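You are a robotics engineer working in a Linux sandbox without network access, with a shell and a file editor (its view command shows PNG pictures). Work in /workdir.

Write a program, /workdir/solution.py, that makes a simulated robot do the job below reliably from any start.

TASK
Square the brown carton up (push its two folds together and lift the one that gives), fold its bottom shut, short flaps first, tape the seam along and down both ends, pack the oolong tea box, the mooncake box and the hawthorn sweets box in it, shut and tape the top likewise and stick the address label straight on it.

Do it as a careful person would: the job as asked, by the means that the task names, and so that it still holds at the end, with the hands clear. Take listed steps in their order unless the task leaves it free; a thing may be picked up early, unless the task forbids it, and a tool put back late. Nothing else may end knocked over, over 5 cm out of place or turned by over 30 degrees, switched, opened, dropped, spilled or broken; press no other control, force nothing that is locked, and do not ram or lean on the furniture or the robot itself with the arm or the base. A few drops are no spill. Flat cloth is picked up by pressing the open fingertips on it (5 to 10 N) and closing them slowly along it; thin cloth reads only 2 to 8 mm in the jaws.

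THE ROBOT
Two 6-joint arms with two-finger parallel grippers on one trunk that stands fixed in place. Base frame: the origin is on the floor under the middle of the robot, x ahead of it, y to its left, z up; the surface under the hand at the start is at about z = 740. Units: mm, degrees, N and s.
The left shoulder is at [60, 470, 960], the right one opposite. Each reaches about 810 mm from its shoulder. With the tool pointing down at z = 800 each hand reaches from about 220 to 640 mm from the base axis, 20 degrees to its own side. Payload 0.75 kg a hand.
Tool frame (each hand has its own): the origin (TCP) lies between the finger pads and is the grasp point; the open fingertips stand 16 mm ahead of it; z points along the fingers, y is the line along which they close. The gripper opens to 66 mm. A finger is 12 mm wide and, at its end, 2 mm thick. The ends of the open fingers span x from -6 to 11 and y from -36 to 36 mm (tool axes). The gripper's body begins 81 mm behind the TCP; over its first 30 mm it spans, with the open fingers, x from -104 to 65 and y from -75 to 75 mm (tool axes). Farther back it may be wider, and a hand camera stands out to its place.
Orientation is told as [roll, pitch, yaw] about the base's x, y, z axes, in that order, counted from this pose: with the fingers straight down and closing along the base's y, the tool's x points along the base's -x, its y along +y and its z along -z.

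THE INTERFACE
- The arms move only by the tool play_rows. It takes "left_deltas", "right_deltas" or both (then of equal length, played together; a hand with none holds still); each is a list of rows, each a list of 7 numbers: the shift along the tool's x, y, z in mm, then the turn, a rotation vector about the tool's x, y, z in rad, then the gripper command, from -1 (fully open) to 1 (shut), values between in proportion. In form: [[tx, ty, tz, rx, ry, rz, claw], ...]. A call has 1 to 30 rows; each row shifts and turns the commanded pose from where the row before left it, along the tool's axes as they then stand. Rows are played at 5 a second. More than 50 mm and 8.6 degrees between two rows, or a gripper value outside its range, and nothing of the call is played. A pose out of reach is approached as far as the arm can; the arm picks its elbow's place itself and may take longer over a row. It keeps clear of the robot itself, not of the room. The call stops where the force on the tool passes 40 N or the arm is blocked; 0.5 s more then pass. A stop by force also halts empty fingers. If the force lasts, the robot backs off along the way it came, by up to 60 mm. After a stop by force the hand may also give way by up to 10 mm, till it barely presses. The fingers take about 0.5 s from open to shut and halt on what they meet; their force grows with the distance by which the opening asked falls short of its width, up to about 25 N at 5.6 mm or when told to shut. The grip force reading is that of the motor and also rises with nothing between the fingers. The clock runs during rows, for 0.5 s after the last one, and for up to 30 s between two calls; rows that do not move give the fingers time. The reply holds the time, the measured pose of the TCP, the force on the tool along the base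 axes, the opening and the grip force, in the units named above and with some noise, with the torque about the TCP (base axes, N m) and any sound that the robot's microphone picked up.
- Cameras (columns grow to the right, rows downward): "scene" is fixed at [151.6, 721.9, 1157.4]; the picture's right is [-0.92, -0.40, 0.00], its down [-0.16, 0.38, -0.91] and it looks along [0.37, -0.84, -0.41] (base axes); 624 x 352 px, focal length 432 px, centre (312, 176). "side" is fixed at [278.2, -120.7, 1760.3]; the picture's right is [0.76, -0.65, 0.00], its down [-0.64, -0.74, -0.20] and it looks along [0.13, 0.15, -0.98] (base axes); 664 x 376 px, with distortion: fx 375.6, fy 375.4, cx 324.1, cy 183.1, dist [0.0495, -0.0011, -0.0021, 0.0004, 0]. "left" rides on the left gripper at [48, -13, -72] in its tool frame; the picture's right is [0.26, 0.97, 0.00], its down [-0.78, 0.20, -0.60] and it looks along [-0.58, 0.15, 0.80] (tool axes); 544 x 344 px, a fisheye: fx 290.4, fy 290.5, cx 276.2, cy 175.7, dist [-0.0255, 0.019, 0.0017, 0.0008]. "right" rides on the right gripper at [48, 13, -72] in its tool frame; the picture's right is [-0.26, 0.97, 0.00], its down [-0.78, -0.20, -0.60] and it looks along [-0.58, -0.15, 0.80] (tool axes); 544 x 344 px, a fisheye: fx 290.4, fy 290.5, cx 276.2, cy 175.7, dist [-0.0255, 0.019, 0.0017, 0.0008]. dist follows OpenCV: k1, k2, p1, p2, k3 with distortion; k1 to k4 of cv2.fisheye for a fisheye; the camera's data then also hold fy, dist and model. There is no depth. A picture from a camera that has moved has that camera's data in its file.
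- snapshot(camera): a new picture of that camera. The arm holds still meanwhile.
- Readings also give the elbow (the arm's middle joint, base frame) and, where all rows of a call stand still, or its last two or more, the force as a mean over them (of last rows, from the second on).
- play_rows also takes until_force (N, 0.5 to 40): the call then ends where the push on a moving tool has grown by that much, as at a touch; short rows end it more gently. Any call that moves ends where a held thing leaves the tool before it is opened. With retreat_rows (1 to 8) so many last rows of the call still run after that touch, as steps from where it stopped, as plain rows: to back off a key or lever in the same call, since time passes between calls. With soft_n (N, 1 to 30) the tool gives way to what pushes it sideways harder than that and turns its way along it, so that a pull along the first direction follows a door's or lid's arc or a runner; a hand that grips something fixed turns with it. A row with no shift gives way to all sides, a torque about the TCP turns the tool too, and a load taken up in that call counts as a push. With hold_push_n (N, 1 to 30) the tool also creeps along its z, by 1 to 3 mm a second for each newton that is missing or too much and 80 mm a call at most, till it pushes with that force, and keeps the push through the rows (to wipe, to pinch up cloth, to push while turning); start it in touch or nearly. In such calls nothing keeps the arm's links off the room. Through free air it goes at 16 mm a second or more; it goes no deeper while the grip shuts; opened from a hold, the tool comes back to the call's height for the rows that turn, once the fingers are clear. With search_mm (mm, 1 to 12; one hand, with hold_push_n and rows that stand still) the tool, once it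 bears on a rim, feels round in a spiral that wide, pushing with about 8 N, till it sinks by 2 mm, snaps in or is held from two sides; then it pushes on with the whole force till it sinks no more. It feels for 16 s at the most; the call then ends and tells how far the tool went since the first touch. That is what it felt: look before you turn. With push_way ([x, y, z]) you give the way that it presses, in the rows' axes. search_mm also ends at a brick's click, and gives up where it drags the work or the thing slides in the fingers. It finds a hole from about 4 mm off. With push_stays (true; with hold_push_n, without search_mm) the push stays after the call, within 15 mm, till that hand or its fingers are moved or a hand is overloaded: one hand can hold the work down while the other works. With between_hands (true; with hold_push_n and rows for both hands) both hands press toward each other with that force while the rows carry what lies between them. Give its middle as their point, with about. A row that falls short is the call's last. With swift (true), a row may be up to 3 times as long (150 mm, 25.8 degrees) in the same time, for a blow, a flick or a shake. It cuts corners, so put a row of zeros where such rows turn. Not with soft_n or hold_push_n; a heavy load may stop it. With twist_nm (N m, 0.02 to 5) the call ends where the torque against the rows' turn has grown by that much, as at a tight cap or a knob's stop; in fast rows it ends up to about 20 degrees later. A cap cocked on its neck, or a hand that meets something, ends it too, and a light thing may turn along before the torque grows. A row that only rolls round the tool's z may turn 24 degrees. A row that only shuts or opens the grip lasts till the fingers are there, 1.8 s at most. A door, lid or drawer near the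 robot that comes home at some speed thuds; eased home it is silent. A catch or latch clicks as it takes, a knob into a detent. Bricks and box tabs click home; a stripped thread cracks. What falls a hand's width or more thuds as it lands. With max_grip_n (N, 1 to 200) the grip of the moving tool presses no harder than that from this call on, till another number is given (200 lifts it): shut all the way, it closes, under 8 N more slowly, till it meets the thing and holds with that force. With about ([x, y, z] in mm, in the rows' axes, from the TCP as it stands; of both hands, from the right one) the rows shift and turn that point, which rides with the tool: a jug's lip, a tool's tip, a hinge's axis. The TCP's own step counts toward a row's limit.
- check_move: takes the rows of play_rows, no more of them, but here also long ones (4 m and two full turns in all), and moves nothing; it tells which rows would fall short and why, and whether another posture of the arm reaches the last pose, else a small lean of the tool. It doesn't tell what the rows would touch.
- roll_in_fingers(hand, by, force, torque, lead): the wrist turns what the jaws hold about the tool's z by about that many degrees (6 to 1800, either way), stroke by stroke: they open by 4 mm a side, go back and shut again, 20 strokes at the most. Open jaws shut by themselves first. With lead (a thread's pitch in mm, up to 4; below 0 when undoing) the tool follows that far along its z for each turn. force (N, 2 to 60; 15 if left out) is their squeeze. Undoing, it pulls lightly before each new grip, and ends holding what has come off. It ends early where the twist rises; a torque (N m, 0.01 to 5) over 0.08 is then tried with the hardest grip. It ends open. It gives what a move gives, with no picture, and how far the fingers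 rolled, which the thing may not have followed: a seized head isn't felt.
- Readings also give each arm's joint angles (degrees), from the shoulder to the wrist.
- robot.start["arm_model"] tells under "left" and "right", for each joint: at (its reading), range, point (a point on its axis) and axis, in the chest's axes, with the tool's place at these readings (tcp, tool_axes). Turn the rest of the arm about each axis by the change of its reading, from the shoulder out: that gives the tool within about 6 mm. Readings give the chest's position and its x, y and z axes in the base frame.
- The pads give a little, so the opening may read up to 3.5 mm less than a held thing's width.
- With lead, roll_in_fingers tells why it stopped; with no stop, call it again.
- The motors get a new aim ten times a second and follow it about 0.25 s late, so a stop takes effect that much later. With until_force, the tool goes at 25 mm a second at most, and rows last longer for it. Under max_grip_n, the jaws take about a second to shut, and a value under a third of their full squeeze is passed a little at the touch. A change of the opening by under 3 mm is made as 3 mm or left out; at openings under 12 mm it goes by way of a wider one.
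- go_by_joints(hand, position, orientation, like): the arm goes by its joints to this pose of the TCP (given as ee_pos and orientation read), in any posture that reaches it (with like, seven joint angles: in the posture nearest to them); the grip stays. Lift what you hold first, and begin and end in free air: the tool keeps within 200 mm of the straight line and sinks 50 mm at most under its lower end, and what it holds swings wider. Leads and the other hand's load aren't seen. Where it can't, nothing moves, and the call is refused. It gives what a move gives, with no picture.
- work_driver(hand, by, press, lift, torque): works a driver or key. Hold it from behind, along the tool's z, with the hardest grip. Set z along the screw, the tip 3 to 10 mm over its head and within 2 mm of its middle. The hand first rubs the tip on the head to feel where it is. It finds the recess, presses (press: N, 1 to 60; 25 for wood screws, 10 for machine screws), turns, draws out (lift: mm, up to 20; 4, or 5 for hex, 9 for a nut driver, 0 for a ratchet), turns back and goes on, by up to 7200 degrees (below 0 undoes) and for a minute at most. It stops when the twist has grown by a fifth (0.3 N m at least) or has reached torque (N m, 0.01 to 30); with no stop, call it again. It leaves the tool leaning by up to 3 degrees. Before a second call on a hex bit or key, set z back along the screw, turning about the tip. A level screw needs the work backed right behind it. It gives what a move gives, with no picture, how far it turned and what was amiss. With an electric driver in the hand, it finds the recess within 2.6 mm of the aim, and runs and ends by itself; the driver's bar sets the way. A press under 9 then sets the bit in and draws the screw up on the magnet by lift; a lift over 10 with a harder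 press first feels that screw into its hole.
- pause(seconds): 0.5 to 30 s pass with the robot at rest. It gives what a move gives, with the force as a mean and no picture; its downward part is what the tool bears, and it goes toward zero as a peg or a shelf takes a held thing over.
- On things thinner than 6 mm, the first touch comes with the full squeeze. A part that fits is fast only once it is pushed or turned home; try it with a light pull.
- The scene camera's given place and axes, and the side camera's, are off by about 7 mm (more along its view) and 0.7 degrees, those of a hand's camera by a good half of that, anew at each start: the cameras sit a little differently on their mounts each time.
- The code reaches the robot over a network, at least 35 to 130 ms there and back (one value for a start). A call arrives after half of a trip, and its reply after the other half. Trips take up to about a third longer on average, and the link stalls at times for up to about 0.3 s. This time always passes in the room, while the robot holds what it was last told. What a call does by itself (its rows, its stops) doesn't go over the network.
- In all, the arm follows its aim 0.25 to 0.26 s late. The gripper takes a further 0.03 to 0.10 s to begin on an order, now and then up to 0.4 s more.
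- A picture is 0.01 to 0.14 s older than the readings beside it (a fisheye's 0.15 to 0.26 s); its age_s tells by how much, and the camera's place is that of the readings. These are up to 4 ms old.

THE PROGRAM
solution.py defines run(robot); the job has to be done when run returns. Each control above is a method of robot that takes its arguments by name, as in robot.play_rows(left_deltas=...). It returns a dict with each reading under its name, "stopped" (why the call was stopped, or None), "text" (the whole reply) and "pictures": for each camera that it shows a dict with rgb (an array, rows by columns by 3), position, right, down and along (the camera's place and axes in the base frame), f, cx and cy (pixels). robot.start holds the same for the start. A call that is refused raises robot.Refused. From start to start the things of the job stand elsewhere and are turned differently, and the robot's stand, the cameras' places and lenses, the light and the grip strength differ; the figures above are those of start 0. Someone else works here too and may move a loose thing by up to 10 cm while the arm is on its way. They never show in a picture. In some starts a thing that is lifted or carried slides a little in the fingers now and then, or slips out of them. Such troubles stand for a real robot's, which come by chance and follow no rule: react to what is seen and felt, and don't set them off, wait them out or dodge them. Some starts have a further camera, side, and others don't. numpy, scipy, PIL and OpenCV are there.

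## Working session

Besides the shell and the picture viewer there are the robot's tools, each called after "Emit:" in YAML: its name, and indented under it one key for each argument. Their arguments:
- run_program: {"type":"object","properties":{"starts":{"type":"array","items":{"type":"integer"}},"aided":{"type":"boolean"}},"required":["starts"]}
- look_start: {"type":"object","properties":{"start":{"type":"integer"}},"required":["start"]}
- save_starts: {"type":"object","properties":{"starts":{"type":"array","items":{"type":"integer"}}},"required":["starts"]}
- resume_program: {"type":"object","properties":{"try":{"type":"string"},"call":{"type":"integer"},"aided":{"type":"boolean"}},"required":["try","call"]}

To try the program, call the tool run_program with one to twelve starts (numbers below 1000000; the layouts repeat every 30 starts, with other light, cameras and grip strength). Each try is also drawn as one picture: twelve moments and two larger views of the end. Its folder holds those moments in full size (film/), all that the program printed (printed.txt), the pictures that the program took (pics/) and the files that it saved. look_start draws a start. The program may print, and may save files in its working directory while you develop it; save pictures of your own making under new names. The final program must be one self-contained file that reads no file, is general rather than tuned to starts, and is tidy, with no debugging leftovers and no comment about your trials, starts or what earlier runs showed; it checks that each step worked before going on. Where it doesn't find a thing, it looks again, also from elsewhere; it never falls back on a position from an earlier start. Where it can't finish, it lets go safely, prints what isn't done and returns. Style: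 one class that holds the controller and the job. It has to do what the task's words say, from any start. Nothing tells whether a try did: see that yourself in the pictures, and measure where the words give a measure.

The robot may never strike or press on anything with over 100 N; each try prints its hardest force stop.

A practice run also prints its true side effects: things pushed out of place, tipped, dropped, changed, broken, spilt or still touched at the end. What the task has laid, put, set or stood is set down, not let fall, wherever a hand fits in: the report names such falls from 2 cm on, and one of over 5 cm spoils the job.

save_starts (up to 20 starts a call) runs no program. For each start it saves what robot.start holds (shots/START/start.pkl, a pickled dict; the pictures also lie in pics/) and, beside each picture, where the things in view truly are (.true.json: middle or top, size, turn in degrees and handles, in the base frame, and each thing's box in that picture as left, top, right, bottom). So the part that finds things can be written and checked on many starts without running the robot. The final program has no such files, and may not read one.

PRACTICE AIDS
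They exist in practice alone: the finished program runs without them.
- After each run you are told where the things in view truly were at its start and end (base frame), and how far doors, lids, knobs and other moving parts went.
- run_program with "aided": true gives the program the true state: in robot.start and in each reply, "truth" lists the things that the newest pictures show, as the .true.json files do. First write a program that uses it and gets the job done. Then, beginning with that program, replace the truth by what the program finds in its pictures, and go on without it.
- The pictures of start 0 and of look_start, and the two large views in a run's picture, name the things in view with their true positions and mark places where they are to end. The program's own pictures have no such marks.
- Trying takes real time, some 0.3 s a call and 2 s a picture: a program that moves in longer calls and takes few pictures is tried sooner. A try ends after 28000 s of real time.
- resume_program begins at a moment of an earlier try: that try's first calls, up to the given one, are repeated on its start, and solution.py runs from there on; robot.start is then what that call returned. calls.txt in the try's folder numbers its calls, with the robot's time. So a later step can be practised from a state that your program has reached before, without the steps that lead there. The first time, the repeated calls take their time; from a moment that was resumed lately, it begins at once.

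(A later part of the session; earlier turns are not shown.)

```bash
cd /workdir; cat dev/src/10_vision.py dev/src/20_things.py
```

```text
# ------------------------------------------------------------------------------------ vision
# A shape is an array of quadrilaterals, each wound anticlockwise as seen from outside.

TABLE_TOP, CARD, TAPE, YELLOW, RED, GREEN, GREY, DARK, WHITE, UNSEEN = range(10)
# Logarithms of red and blue over green, relative to the table top, of the first seven colours.
TINTS = np.array([(0, 0), (.38, -.2), (.57, -.47), (.42, -.8), (1, 0), (-.3, -.15), (.16, .11)])
CARTON_COLOURS = (CARD, TAPE)
NEARBY = (10, 5, 3)  # pixels by which an edge is looked for, round by round
CELL = 4.0
PLAN = np.stack(np.meshgrid(np.arange(120, 900, CELL), np.arange(-640, 680, CELL), indexing='ij'), -1)
BLOCK_FACES = np.array([(0, 1, 3, 2), (4, 6, 7, 5), (0, 4, 5, 1), (2, 3, 7, 6), (0, 2, 6, 4), (1, 5, 7, 3)])


def corners(*spans):
    return np.array(list(itertools.product(*spans)), float)


def block(xs, ys, zs):
    return corners(xs, ys, zs)[BLOCK_FACES]


def disc(centre, radius, side=1):
    """A level disc that faces up (side 1) or down (side -1)."""
    rim = centre + radius * np.array([heading(side * 15 * i) for i in range(25)])
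    return np.array([(centre, *rim[i:i + 3]) for i in range(0, 24, 2)])


def project(view, points):
    """The pixels at which a view shows points."""
    local = (points - view['eye']) @ view['axes']
    radius = norm(local[..., :2]) + 1e-9
    k = view.get('dist')
    if view.get('model') == 'fisheye':
        slant = np.minimum(np.arctan2(radius, local[..., 2]), 1.5)
        flat = local[..., :2] * (slant * np.polyval([*k[::-1], 1], slant ** 2) / radius)[..., None]
    else:
        flat = local[..., :2] / np.maximum(local[..., 2], radius / 2)[..., None]
        if k is not None:
            x, y, r2 = flat[..., 0], flat[..., 1], norm(flat) ** 2
            gain = np.polyval([k[4], k[1], k[0], 1], r2)
            flat = np.stack([x * gain + 2 * k[2] * x * y + k[3] * (r2 + 2 * x * x),
                             y * gain + 2 * k[3] * x * y + k[2] * (r2 + 2 * y * y)], -1)
    return flat * (view['f'], view.get('fy', view['f'])) + (view['cx'], view['cy'])


def lookup(image, pixels, outside, order=0):
    return map_coordinates(image, np.moveaxis(pixels[..., ::-1], -1, 0), order=order, cval=outside)


def plan_at(height):
    return np.dstack([PLAN, np.full(PLAN.shape[:2], TABLE + height)])


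def cells(points):
    """The (column, row) places of points on the plan."""
    return ((points[..., :2] - PLAN[0, 0]) / CELL)[..., ::-1]


def sort_colours(view, usual):
    """Names the colour of each pixel, with the table top as the reference.

    usual is the table's tint and brightness in the camera's last picture, or None. Returns
    them for this picture.
    """
    logs = np.log(cv2.GaussianBlur(view['rgb'].astype(np.float32), (0, 0), 1) + 4)
    tones = np.dstack([logs[..., 0] - logs[..., 1], logs[..., 2] - logs[..., 1], logs[..., 1]])
    pixels = project(view, plan_at(0)[42:112, 40:280])
    seen = np.column_stack([lookup(tones[..., i], pixels, np.nan).ravel() for i in range(3)])
    seen = seen[np.isfinite(seen[:, 0])]
    if usual is None:
        seen = seen[seen[:, 2] > np.percentile(seen[:, 2], 80) - .6]
        usual = np.median(seen[seen[:, 0] < np.percentile(seen[:, 0], 30)], 0)
    for _ in range(5):
        alike = (norm(seen[:, :2] - usual[:2]) < .08) & (np.abs(seen[:, 2] - usual[2]) < .5)
        if alike.sum() > 150:
            usual = np.median(seen[alike], 0)
    tones -= usual
    colour = norm(tones[:, :, None, :2] - TINTS).argmin(2).astype(np.uint8)
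    colour[(colour == GREY) & (tones[..., 2] > .1)] = WHITE
    colour[((colour == GREY) & (tones[..., 2] < -.35)) | (logs.max(2) < usual[2] - 1.3)] = DARK
    view['colour'] = colour
    view['light'] = ((view['rgb'] + 4.0) / np.exp(usual[2] + vec(usual[0], 0, usual[1]))).astype(np.float32)
    return usual


def screens(colours):
    """The colours of what may hide a thing of these colours: the robot, and the carton."""
    return (DARK, UNSEEN) if CARD in colours else (DARK, UNSEEN, CARD)


def share(views, height, colours):
    """For each cell of the plan at a height, the share of the views that show these colours."""
    plane = plan_at(height)
    seen = np.array([lookup(view['colour'], project(view, plane), UNSEEN) for view in views])
    hits = np.isin(seen, colours)
    return (hits.sum(0) / ((hits | ~np.isin(seen, screens(colours))).sum(0) + .3)).astype(np.float32)


def footprint(shape, margin=0):
    """The cells of the plan that lie under a shape or within a margin of it."""
    mask = np.zeros(PLAN.shape[:2], np.uint8)
    for quad in cells(shape):
        cv2.fillPoly(mask, [np.int32(quad * 16)], 1, shift=4)
    return room(mask > 0) <= margin


def room(taken):
    """For each cell of the plan, the distance to the nearest one that is taken."""
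    return CELL * distance_transform_edt(~taken)


def stencil(shape, angle, radius):
    """The cells that a shape covers when turned by angle, in a square of so many cells a side."""
    mask = np.zeros((2 * radius + 1,) * 2, np.uint8)
    for quad in shape @ turn(UP, angle).T:
        cv2.fillPoly(mask, [np.int32((quad[:, 1::-1] / CELL + radius) * 16)], 1, shift=4)
    return mask


def search(parts, angles, allowed=True):
    """The pose at which (shape, plan of shares) parts match best, and its score up to 1."""
    radius = int(max(norm(shape[..., :2]).max() for shape, _ in parts) / CELL) + 6
    best = None, -np.inf
    for angle in angles:
        score = 0
        for shape, shares in parts:
            inside = stencil(shape, angle, radius)
            around = cv2.dilate(inside, np.ones((9, 9), np.uint8)) - inside
            kernel = inside / inside.sum() - .5 * around / around.sum()
            score = score + cv2.filter2D(shares, -1, kernel, borderType=cv2.BORDER_CONSTANT) / len(parts)
        score = np.where(allowed, score, -1)
        cell = np.unravel_index(score.argmax(), score.shape)
        if score[cell] > best[1]:
            best = vec(*PLAN[cell], angle), score[cell]
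    return best


def search_near(views, shape, pose, colours):
    """The pose near a given one at which the views show the corners of a shape in its colours."""
    points = np.unique(shape.reshape(-1, 3).round(-1), axis=0) * (.9, .9, .95)
    shifts = corners(np.arange(-140, 141, 14), np.arange(-140, 141, 14), (0,))
    best = None, -np.inf
    for angle in pose[2] + np.arange(-48, 49, 12):
        spots = placed(points, (*pose[:2], angle)) + shifts[:, None]
        seen = np.concatenate([lookup(view['colour'], project(view, spots), DARK) for view in views], 1)
        score = np.isin(seen, colours).sum(1) + (seen == DARK).sum(1) / 2
        if score.max() > best[1]:
            best = vec(*pose[:2] + shifts[score.argmax(), :2], angle, *pose[3:]), score.max()
    return best[0]


def outline(view, shape):
    """Points on the outline of a shape in a view: (first corner, second corner, part of the way
    between them), their pixels, and the outward normals there."""
    normals = np.cross(shape[:, 2] - shape[:, 0], shape[:, 3] - shape[:, 1])
    faces = np.flatnonzero((normals * (view['eye'] - shape[:, 0])).sum(1) > 0)
    first = 4 * faces[:, None] + (0, 1, 2, 3)
    second = np.roll(first, -1, 1)
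    points = shape.reshape(-1, 3)
    steps = np.linspace(0, 1, 6, endpoint=False)[:, None]
    rims = project(view, points[first][:, :, None] * (1 - steps) + points[second][:, :, None] * steps)
    covered = np.zeros([2 * size for size in view['colour'].shape], np.uint8)
    for rim in rims:
        cv2.fillPoly(covered, [np.int32(rim.reshape(-1, 2) * 32)], 1, shift=4)
    first, second = first.ravel(), second.ravel()
    counts = np.round(norm(project(view, points[first]) - project(view, points[second])) / 6).astype(int)
    part = np.concatenate([(np.arange(count) + .5) / max(count, 1) for count in (0, *counts)])[:, None]
    first, second = np.repeat(first, counts), np.repeat(second, counts)
    pixels, further = (project(view, points[first] * (1 - t) + points[second] * t) for t in (part, part + 1e-3))
    normals = (further - pixels)[:, ::-1] * (-1, 1) / (norm(further - pixels)[:, None] + 1e-12)
    free = np.all([lookup(covered, 2 * (pixels + normals * out), 1) == 0 for out in (1, 4)], 0)
    return (first[free], second[free], part[free]), pixels[free], normals[free]


def match_outline(view, shape, colours, reach):
    """Looks up to reach pixels across the outline of a shape for the edge of these colours.

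    Returns the outline points that found one, the edge's pixels, the normals, and the number
    of outline points that nothing hides.
    """
    points, pixels, normals = outline(view, shape)
    steps = np.arange(-reach - 5, reach + 5.1, .5)
    across = pixels[:, None] + normals[:, None] * steps[:, None]
    seen = lookup(view['colour'], across, DARK)
    inside = np.isin(seen, colours)
    if WHITE in colours:
        weights, beyond = np.full(3, .1), ~inside
    else:
        weights = np.exp(np.insert(TINTS[colours[0]], 1, 0))
        weights, beyond = unit(weights - weights.mean()), ~inside & (seen != DARK)
    contrast = lookup(view['light'] @ np.float32(weights), across, 0, order=1)
    fall = -gaussian_filter1d(contrast, 2, axis=1, order=1)
    fall *= np.roll(inside, 5, 1) & np.roll(beyond, -5, 1) & np.roll(beyond, -8, 1) & (np.abs(steps) <= reach)
    best = (fall * np.exp(-(steps / reach) ** 2)).argmax(1)
    rows = np.arange(len(best))
    found = fall[rows, best] > .006
    middle = len(steps) // 2
    shown = found | ~np.isin(seen[:, [middle - 6, middle + 6]], screens(colours)).any(1)
    return [part[found] for part in points], across[rows, best][found], normals[found], shown.sum()


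def fit(shape_of, guess, spread, views, colours, reaches=(20, 10, 5, 3)):
    """Fits the values of a shape so that its outline follows the edges of its colours.

    Returns the values and the share of the visible outline that agrees with them.
    """
    guess = np.asarray(guess, float)

    def misses(values):
        points = shape_of(values).reshape(-1, 3)
        return np.concatenate([
            ((project(view, points[first] * (1 - part) + points[second] * part) - pixels) * normals).sum(1)
            for view, ((first, second, part), pixels, normals, _) in zip(views, matches)])

    scaled = np.zeros(len(guess))
    for reach in reaches:
        shape = shape_of(guess + scaled * spread)
        matches = [match_outline(view, shape, colours, reach) for view in views]
        scaled = least_squares(lambda s: np.r_[misses(guess + s * spread), s], scaled, loss='cauchy',
                               f_scale=max(1, reach / 4), max_nfev=8, xtol=1e-4, ftol=1e-4).x
    values = guess + scaled * spread
    return values, (np.abs(misses(values)) < 1.5).sum() / (sum(match[3] for match in matches) + 5)


# ------------------------------------------------------------------------------------ things

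# The flat carton, about its middle. The fold that gives is at +x, the bottom flaps are at -y.
FLAT = np.concatenate([block((-170, -30), (-47, 47), (0, 8)), block((-166.5, -33.5), (-117, 117), (4, 8)),
                       block((-30, 170), (-51, 51), (0, 12)), block((-26.5, 166.5), (-121, 121), (9, 12)),
                       block((-166.5, 26.5), (-121, 121), (0, 3))])
FLAT_RIM = np.concatenate([corners(np.linspace(-170, 170, 15), (-121, 121), (0,)),
                           corners((-170, 170), np.linspace(-121, 121, 11), (0,))])
FINGER_LANE = block((-215, 260), (-45, 45), (0, 1))
SQUARING_ROOM = np.concatenate([FLAT_RIM, corners((-205, -190), (-30, 0, 30), (0,)),
                                corners((200, 230, 260, 290), (-70, 0, 70), (0,))])
LONG_HINGE, SHORT_HINGE = 51, 47  # from the middle of the walls
ON_FLAPS, ON_BOTTOM = LONG_HINGE + 70, LONG_HINGE + 3  # heights of that middle over the table
STRAIGHT, FOLDED = (0, 0, 0, 0), (90, 90, 90, 90)
BOXES = {'mooncake box': (RED, (110, 56, 36)), 'hawthorn sweets box': (YELLOW, (85, 45, 32)),
         'oolong tea box': (GREEN, (105, 54, 40))}
# Where each box goes: along the carton, and how far above its floor. The last lies on the other two.
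PACKED_AT = {'oolong tea box': (30, 0), 'mooncake box': (-30, 0), 'hawthorn sweets box': (0, 40)}
FLOOR = 6
# The tape gun's x runs from the handle toward the roller; lying, its z is up.
GUN_MIDDLE = vec(0, 0, 29)
GUN_HANDLE = block((-153, -27), (-29, -9), (-17, 17))
GUN_HUB = np.concatenate([disc(vec(35.5, 8, 25 * side), 37, side) for side in (1, -1)])
GUN_ROLL = disc(vec(35.5, 8, 24), 55)
GUN_RED = np.concatenate([GUN_HANDLE, GUN_HUB])
GUN_BULK = np.concatenate([GUN_HANDLE, GUN_ROLL, block((80, 154), (-63, -5), (-29, 29))]) + GUN_MIDDLE
GUN_ROLLER, ROLLER_RADIUS = vec(141.5, -50.5, 0), 10
GUN_HOLD, GUN_PIVOT, HANDLE_WIDTH = vec(-50, -19, -7), vec(-46, -19, -13), 23
GUN_DROOP = 46  # by which it is let swing down in the fingers
# The label's x runs from its free end into the feeder.
LABEL = block((-57, 57), (-38, 38), (74.5, 75))
FEEDER = block((-34, 84), (-60, 60), (0, 75))


def box_shape(size):
    return block((-size[0] / 2, size[0] / 2), (-size[1] / 2, size[1] / 2), (0, size[2]))


def carton_shape(upper, lower, corner=90):
    """The opened carton about its middle, with its long walls along x and its flaps at both ends of z.

    upper and lower are the flaps' inward angles at the walls toward -y, +x, +y and -x.
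    """
    slant = 70 * heading(corner)
    posts = [-100 * AHEAD - slant, 100 * AHEAD - slant, 100 * AHEAD + slant, -100 * AHEAD + slant]
    parts = []
    for i, post in enumerate(posts):
        side = posts[(i + 1) % 4] - post
        hinge = SHORT_HINGE if i % 2 else LONG_HINGE
        panels = [block((0, 3), (0, norm(side)), (-hinge, hinge))]
        for end, angle in (1, upper[i]), (-1, lower[i]):
            flap = block((0, 3), (3.5, norm(side) - 3.5), sorted((0, 70 * end)))
            panels.append(flap @ turn(LEFTWARD, angle * end) + UP * hinge * end)
        parts.append(np.concatenate(panels) @ [np.cross(unit(side), UP), unit(side), UP] + post)
    return np.concatenate(parts)


def lying_carton(corner, far=STRAIGHT):
    """The carton on a long wall, about that wall's middle, with open flaps toward -y."""
    return (carton_shape(STRAIGHT, far, corner) + 70 * heading(corner)) @ turn(AHEAD, 90).T + 3 * UP


def standing_carton(level, upper):
    """The carton on end, with its middle at the level ON_FLAPS or ON_BOTTOM."""
    return carton_shape(upper, STRAIGHT if level == ON_FLAPS else FOLDED) + UP * level


def gun_axes(lean):
    """The axes of the gun on its roller, travelling along x with its handle leaning that way."""
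    return turn(LEFTWARD, lean) @ np.column_stack([-UP, -AHEAD, LEFTWARD])


def hand_points(width):
    """Points on the surface of a hand in the tool frame, with its fingers so far open."""
    fingers = [corners((-6 - .34 * back, 6 + .34 * back), vec(-1, 1) * (width / 2 + 2 + .32 * back), (16 - back,))
               for back in (0, 16, 36, 56, 76)]
    return np.concatenate([*fingers, corners((-22, 22), (-75, -38, 0, 38, 75), (-81, -112)),
                           corners((45, 65), (-30, 0, 30), (-82, -103)),
                           corners((-65, -92, -120), (-30, 30), (-110, -150)),
                           corners((-35, 35), (-35, 35), (-150, -195, -235))])
```

```bash
cd /workdir; cat dev/src/40_table.py
```

```text
    # ---------------------------------------------------------------------------- the table

    def survey(self):
        """Calibrates, finds the things, and maps what else stands on the table."""
        views = self.calibrate()
        for name, finder in self.finders().items():
            self.things[name] = finder(views[12:]) or self.insist(finder, name)
        known = np.any([footprint(placed(*thing), 10) for thing in self.things.values()], 0)
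        self.table_top = cv2.medianBlur(np.uint8((share(views, 0, (TABLE_TOP,)) > .2) | known), 5) > 0
        behind = room(self.table_top | (PLAN[..., 0] < 500))
        self.furniture = np.where(behind > 0, np.minimum(20 + 1.4 * behind, 270), 0)
        self.furniture[PLAN[..., 0] < SHELF_FRONT] = SHELF_HEIGHT

    def finders(self):
        """For each thing, what turns views into its (shape, pose), or into None."""
        return {'carton': self.find_flat, 'gun': self.find_gun, 'feeder': self.find_feeder,
                **{name: lambda views, name=name: self.find_box(name, views) for name in BOXES}}

    def find_gun(self, views):
        parts = [(GUN_HANDLE, share(views, 44, (RED,))), (GUN_HUB, share(views, 54, (RED,))),
                 (GUN_ROLL, share(views, 50, (RED, TAPE, YELLOW)))]
        pose, score = search(parts, range(0, 360, 6))
        pose, support = fit(lambda v: placed(GUN_RED + GUN_MIDDLE, v), pose, (15, 15, 8), views, (RED,), NEARBY)
        return (GUN_BULK, pose) if score > .4 and support > .5 else None

    def find_feeder(self, views):
        parts = [(LABEL, share(views, 75, (WHITE,))), (FEEDER, share(views, 60, (WHITE, GREY, DARK)))]
        pose, score = search(parts, range(-90, 90, 5), room(share(views, 0, (TABLE_TOP,)) > .5) < 70)
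        pose, support = fit(lambda v: placed(LABEL, v), pose, (15, 15, 10), views, (WHITE,), NEARBY)
        return (np.concatenate([LABEL, FEEDER]), pose) if score > .5 and support > .5 else None

    def find_box(self, name, views):
        """A box on the table, lying flat or, after a fall, on another face."""
        colour, (length, width, height) = BOXES[name]
        allowed = ~footprint(placed(*self.things['gun']), 10)
        found = []
        for size in (length, width, height), (length, height, width), (width, height, length):
            shape = box_shape(size)
            pose, score = search([(shape, share(views, .8 * size[2], (colour,)))], range(0, 180, 6), allowed)
            pose, support = fit(lambda v: placed(shape, v), pose, (15, 15, 15), views, (colour,), NEARBY)
            if score > .35 and support > .5:
                found.append((support, shape, pose))
                if support > .8:
                    break
        return max(found, key=lambda entry: entry[0])[1:] if found else None

    def relief(self, *without):
        """The height of what stands on each cell of the plan, with a margin round it."""
        heights = self.furniture
        for name, (shape, pose) in self.things.items():
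            if name not in without:
                heights = np.maximum(heights, footprint(placed(shape, pose), 4) * shape[..., 2].max())
        return heights

    def is_clear(self, hand, waypoint, width, relief):
        """Whether a hand reaches a waypoint without meeting anything in a relief."""
        points = waypoint['place'] + hand_points(width) @ waypoint['axes'].T
        return reaches(hand, waypoint) and (points[:, 2] - TABLE - lookup(relief, cells(points), 0)).min() > 3

    # -------------------------------------------------------------------------------- boxes

    def box_grips(self, name, tilts, sideways=(0,)):
        """The ways to take a box across its width, best first: (hand, point, axes) in its own frame."""
        shape, pose = self.things[name]
        length, width, height = np.ptp(shape, axis=(0, 1))
        relief = self.relief(name)
        grips = []
        for hand, tilt, side, shift, flip in itertools.product(HANDS, tilts, sideways, (0, .25, -.25), (0, 180)):
            axes = facing(flip, tilt, side)
            grip = hand, turn(UP, flip) @ vec(shift * length, 0, height - 2 - abs(tilt) / 5), axes
            if self.can_hold(grip, pose, width, relief):
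                roll = inverse(hand, *self.gripping(grip, pose).values())[5]
                cost = abs(tilt) + 2 * abs(side) + 60 * abs(shift) + 60 * (hand == LEFT) + abs(roll) / 50
                grips.append((cost, grip))
        return [grip for _, grip in sorted(grips, key=lambda entry: entry[0])]

    def gripping(self, grip, pose, lift=0):
        _, point, axes = grip
        return aim(placed(point, pose) + UP * lift, turn(UP, pose[2]) @ axes)

    def can_hold(self, grip, pose, width, relief):
        return all(self.is_clear(grip[0], self.gripping(grip, pose, lift), min(66, width + 14), relief)
                   for lift in (0, HOVER))

    def take_box(self, name, grip):
        """Takes a box and lifts it. False, with the hand open above it, if it moved or slipped."""
        hand, (shape, pose) = grip[0], self.things[name]
        width = np.ptp(shape[..., 1])
        self.travel({hand: {**self.gripping(grip, pose, HOVER), 'claw': OPEN}}, rest=2)
        seen, support = fit(lambda v: placed(shape, v), pose, (10, 10, 8), self.look(hand), BOXES[name][:1])
        if support < .5 or norm(seen - pose) > 15:
            return False
        self.things[name] = shape, pose = shape, seen
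        self.go({hand: [self.gripping(grip, pose, 30)]}, rest=1)
        self.settle(hand)
        held = self.move({hand: [self.gripping(grip, pose)]}, CREEP) and self.lag(hand)[2] < 6
        if held:
            self.move({hand: [aim(claw=SHUT)]}, rest=5, max_grip_n=BOX_GRIP)
            held = self.holds(hand, width) and self.move({hand: [self.gripping(grip, pose, HOVER)]})
        if not (held and self.holds(hand, width)):
            self.move({hand: [aim(claw=OPEN), aim(), self.gripping(grip, pose, HOVER)]}, SLOW)
            return False
        return True

    def holds(self, hand, width, within=5):
        return abs(self.width(hand) - width + 1.3) < within

    def release(self, hand, width, lift):
        """Rests what the hand holds on what is under it, opens a little and rises."""
        self.bear({hand: -3 * UP})
        self.go({hand: [aim(claw=max(OPEN, opening(width + 10)))]}, rest=2)
        self.go({hand: [self.shifted(hand, 35 * UP, push=NO_PUSH)]}, SLOW)
        self.go({hand: [self.shifted(hand, (lift - 35) * UP)]})

    def find_again(self, name, hands=HANDS):
        self.things[name] = self.insist(self.finders()[name], name, hands)

    def parking(self, name, grip, zone):
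        """The best pose outside a zone at which a grip can set a box down and an upright one take it."""
        hand, shape = grip[0], self.things[name][0]
        relief = self.relief(name)
        space = room((relief > 0) | ~self.table_top | zone)
        rim = corners(np.linspace(-1, 1, 5), (-1, 0, 1), (0,)) * np.ptp(shape, axis=(0, 1)) / 2
        poses = corners(np.arange(280, 560, 20), np.arange(100, 580, 20) * SIDE[hand], np.arange(-180, 180, 30))
        free = np.array([lookup(space, cells(placed(rim, pose)), 0).min() for pose in poses])
        cost = norm(poses[:, :2] - PARKING[hand]) - 8 * np.minimum(free, 45)
        cost += np.abs(wrap(poses[:, 2] - self.things[name][1][2])) / 4
        upright = [(hand, UP * (shape[..., 2].max() - 2), facing(flip, PACKING_TILT)) for flip in (0, 180)]
        for pose in poses[free > 12][np.argsort(cost[free > 12])]:
            if self.can_hold(grip, pose, 60, relief) and any(self.can_hold(way, pose, 60, relief) for way in upright):
                return pose
        return None

    def shift_box(self, name, zone):
        """One try at moving a box out of a zone, to where a hand takes it from straight above."""
        grips = self.box_grips(name, (0, 15, -15, 30, -30, 45, -45), (0, 10, -10))
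        if not grips:
            return self.draw_box(name)
        for keep_out, grip in itertools.product((zone, False), grips[:4]):
            pose = self.parking(name, grip, keep_out)
            if pose is not None:
                break
        else:
            raise RuntimeError(f'there is no room to set the {name} down')
        hand, shape = grip[0], self.things[name][0]
        width = np.ptp(shape[..., 1])
        if self.take_box(name, grip) and self.carry(hand, self.gripping(grip, pose, HOVER), width):
            if self.move({hand: [self.gripping(grip, pose, 30)]}) and self.move({hand: [self.gripping(grip, pose, 2)]}, CREEP):
                self.release(hand, width, HOVER)
                self.things[name] = shape, pose
                if hand == LEFT:
                    self.retire(LEFT)
                return
            self.move({hand: [aim(claw=OPEN), aim(), self.gripping(grip, pose, HOVER)]}, SLOW)
        self.find_again(name)

    def draw_box(self, name):
        """Draws a box that no grip reaches toward the nearer shoulder, under a fingertip."""
        shape, pose = self.things[name]
        top = placed(UP * shape[..., 2].max(), pose)
        hand = min(HANDS, key=lambda hand: norm(SHOULDER[hand] - top))
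        space = room(self.relief(name) > 12)
        rim = placed(shape, pose).reshape(-1, 3)
        shifts = {veer: 60 * heading(bearing(SHOULDER[hand] - top) + veer) for veer in range(-75, 76, 15)}
        veer = max(shifts, key=lambda veer: min(15, lookup(space, cells(rim + shifts[veer]), 0).min()) - abs(veer) / 10)
        self.drag({hand: [top, top + shifts[veer]]}, 4)
        self.find_again(name)

    def drag(self, tracks, force):
        """Presses shut fingertips on the first points of {hand: points} and draws them along the rest."""
        def touching(hand, point):
            hinge = unit(np.cross(UP, SHOULDER[hand] - point))
            for tilt in range(0, 46, 3):
                waypoint = tip_aim(point + UP * 6 * sin(tilt), turn(hinge, tilt) @ TOOL_DOWN, SHUT)
                if all(reaches(hand, aim(waypoint['place'] + UP * lift, waypoint['axes']), 6) for lift in (0, 80)):
                    break
            return waypoint

        paths = {hand: [touching(hand, point) for point in points] for hand, points in tracks.items()}
        self.travel({hand: {**path[0], 'place': path[0]['place'] + 80 * UP} for hand, path in paths.items()})
        self.go({hand: [self.shifted(hand, -60 * UP)] for hand in paths})
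        self.go({hand: [self.shifted(hand, -17 * UP)] for hand in paths}, CREEP)
        self.bear({hand: -force * UP for hand in paths})
        self.go({hand: [self.shifted(hand, point['place'] - path[0]['place'], axes=point['axes']) for point in path[1:]]
                 for hand, path in paths.items()}, SLOW)
        self.go({hand: [aim(push=NO_PUSH), self.shifted(hand, 80 * UP)] for hand in paths})

    def carry(self, hand, target, width):
        """Travels with something in the hand. False if it slipped out."""
        try:
            self.travel({hand: target})
        except RuntimeError:
            if self.width(hand) > width - 6 and 'force' in str(self.stop_reason):
                raise
            return False
        return self.holds(hand, width)

    def clear_zone(self, zone):
        """Moves the boxes out of a zone."""
        for attempt in range(12):
            inside = [name for name in BOXES if (footprint(placed(*self.things[name])) & zone).any()]
            if not inside:
                return
            inside.sort(key=lambda name: norm(self.things[name][1][:2] - PARKING[RIGHT]))
            self.shift_box(inside[attempt // 4 % len(inside)], zone)
        raise RuntimeError('a box is in the way')

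    # ---------------------------------------------------------------------- the flat carton

    def plan_slide(self):
        """Poses along which the flat carton slides, clear of what must stay, to where it can be squared."""
        start = self.things['carton'][1]
        space = room(self.relief('carton', *BOXES) > 0)
        places = corners(np.arange(320, 520, 10), np.arange(-40, 260, 10))
        angles = np.linspace(start[2], SQUARING_POSE[2], 5 + int(abs(start[2] - SQUARING_POSE[2]) / 7))[1:]

        def crowding(points, angle):
            spots = places[:, None] + (points @ turn(UP, angle).T)[:, :2]
            return 30 * np.maximum(0, 22 - lookup(space, cells(spots), 0).min(1)) ** 2

        steps = norm(places[:, None] - places) ** 2
        cost, parents = norm(places - start[:2]) ** 2, []
        for angle in angles[:-1]:
            total = (cost + crowding(FLAT_RIM, angle))[:, None] + steps
            parents.append(total.argmin(0))
            cost = total.min(0)
        cost += crowding(SQUARING_ROOM, angles[-1]) + 2 * norm(places - SQUARING_POSE[:2]) ** 2
        path = [cost.argmin()]
        for parent in parents[::-1]:
            path.insert(0, parent[path[0]])
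        return np.vstack([start, np.column_stack([places[path], angles])])

    def slide(self, path):
        """Slides the flat carton along a path of poses under two fingertips."""
        spots = corners(np.arange(-150, 151, 10), np.arange(-100, 101, 10), (10,))
        tracks = np.stack([placed(spots, pose) for pose in path], 1)
        costs = {hand: norm(tracks[..., :2] - (380, 100 * SIDE[hand])).max(1) for hand in HANDS}
        apart = (tracks[:, None, :, 1] - tracks[None, :, :, 1]).min(2)
        cost = costs[LEFT][:, None] + 2 * costs[RIGHT] + 20 * np.maximum(0, 175 - apart)
        self.drag(dict(zip(HANDS, tracks[list(np.unravel_index(cost.argmin(), cost.shape))])), 6)

    def lay_out(self):
        """Brings the flat carton to where it can be squared, with the boxes out of the way."""
        for _ in range(8):
            path = self.plan_slide()
            zone = np.any([footprint(placed(FLAT, pose), 12) for pose in path[1:]], 0)
            zone |= footprint(placed(FINGER_LANE, path[-1]), 12) | (norm(PLAN - WORK_POSE[:2]) < 200)
            self.clear_zone(zone)
            views = self.look_from(REST)
            moved = False
            for name, finder in self.finders().items():
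                before = self.things[name][1]
                self.things[name] = finder(views) or self.things[name]
                moved |= norm(self.things[name][1][:2] - before[:2]) > 15
            if moved:
                continue
            if norm(path[-1, :2] - path[0, :2]) < 18 and abs(path[-1, 2] - path[0, 2]) < 6:
                return
            self.slide(path[np.abs(path[:, 2] - path[0, 2]) < 56])
            self.find_again('carton')
        raise RuntimeError('the flat carton does not come into place')
```

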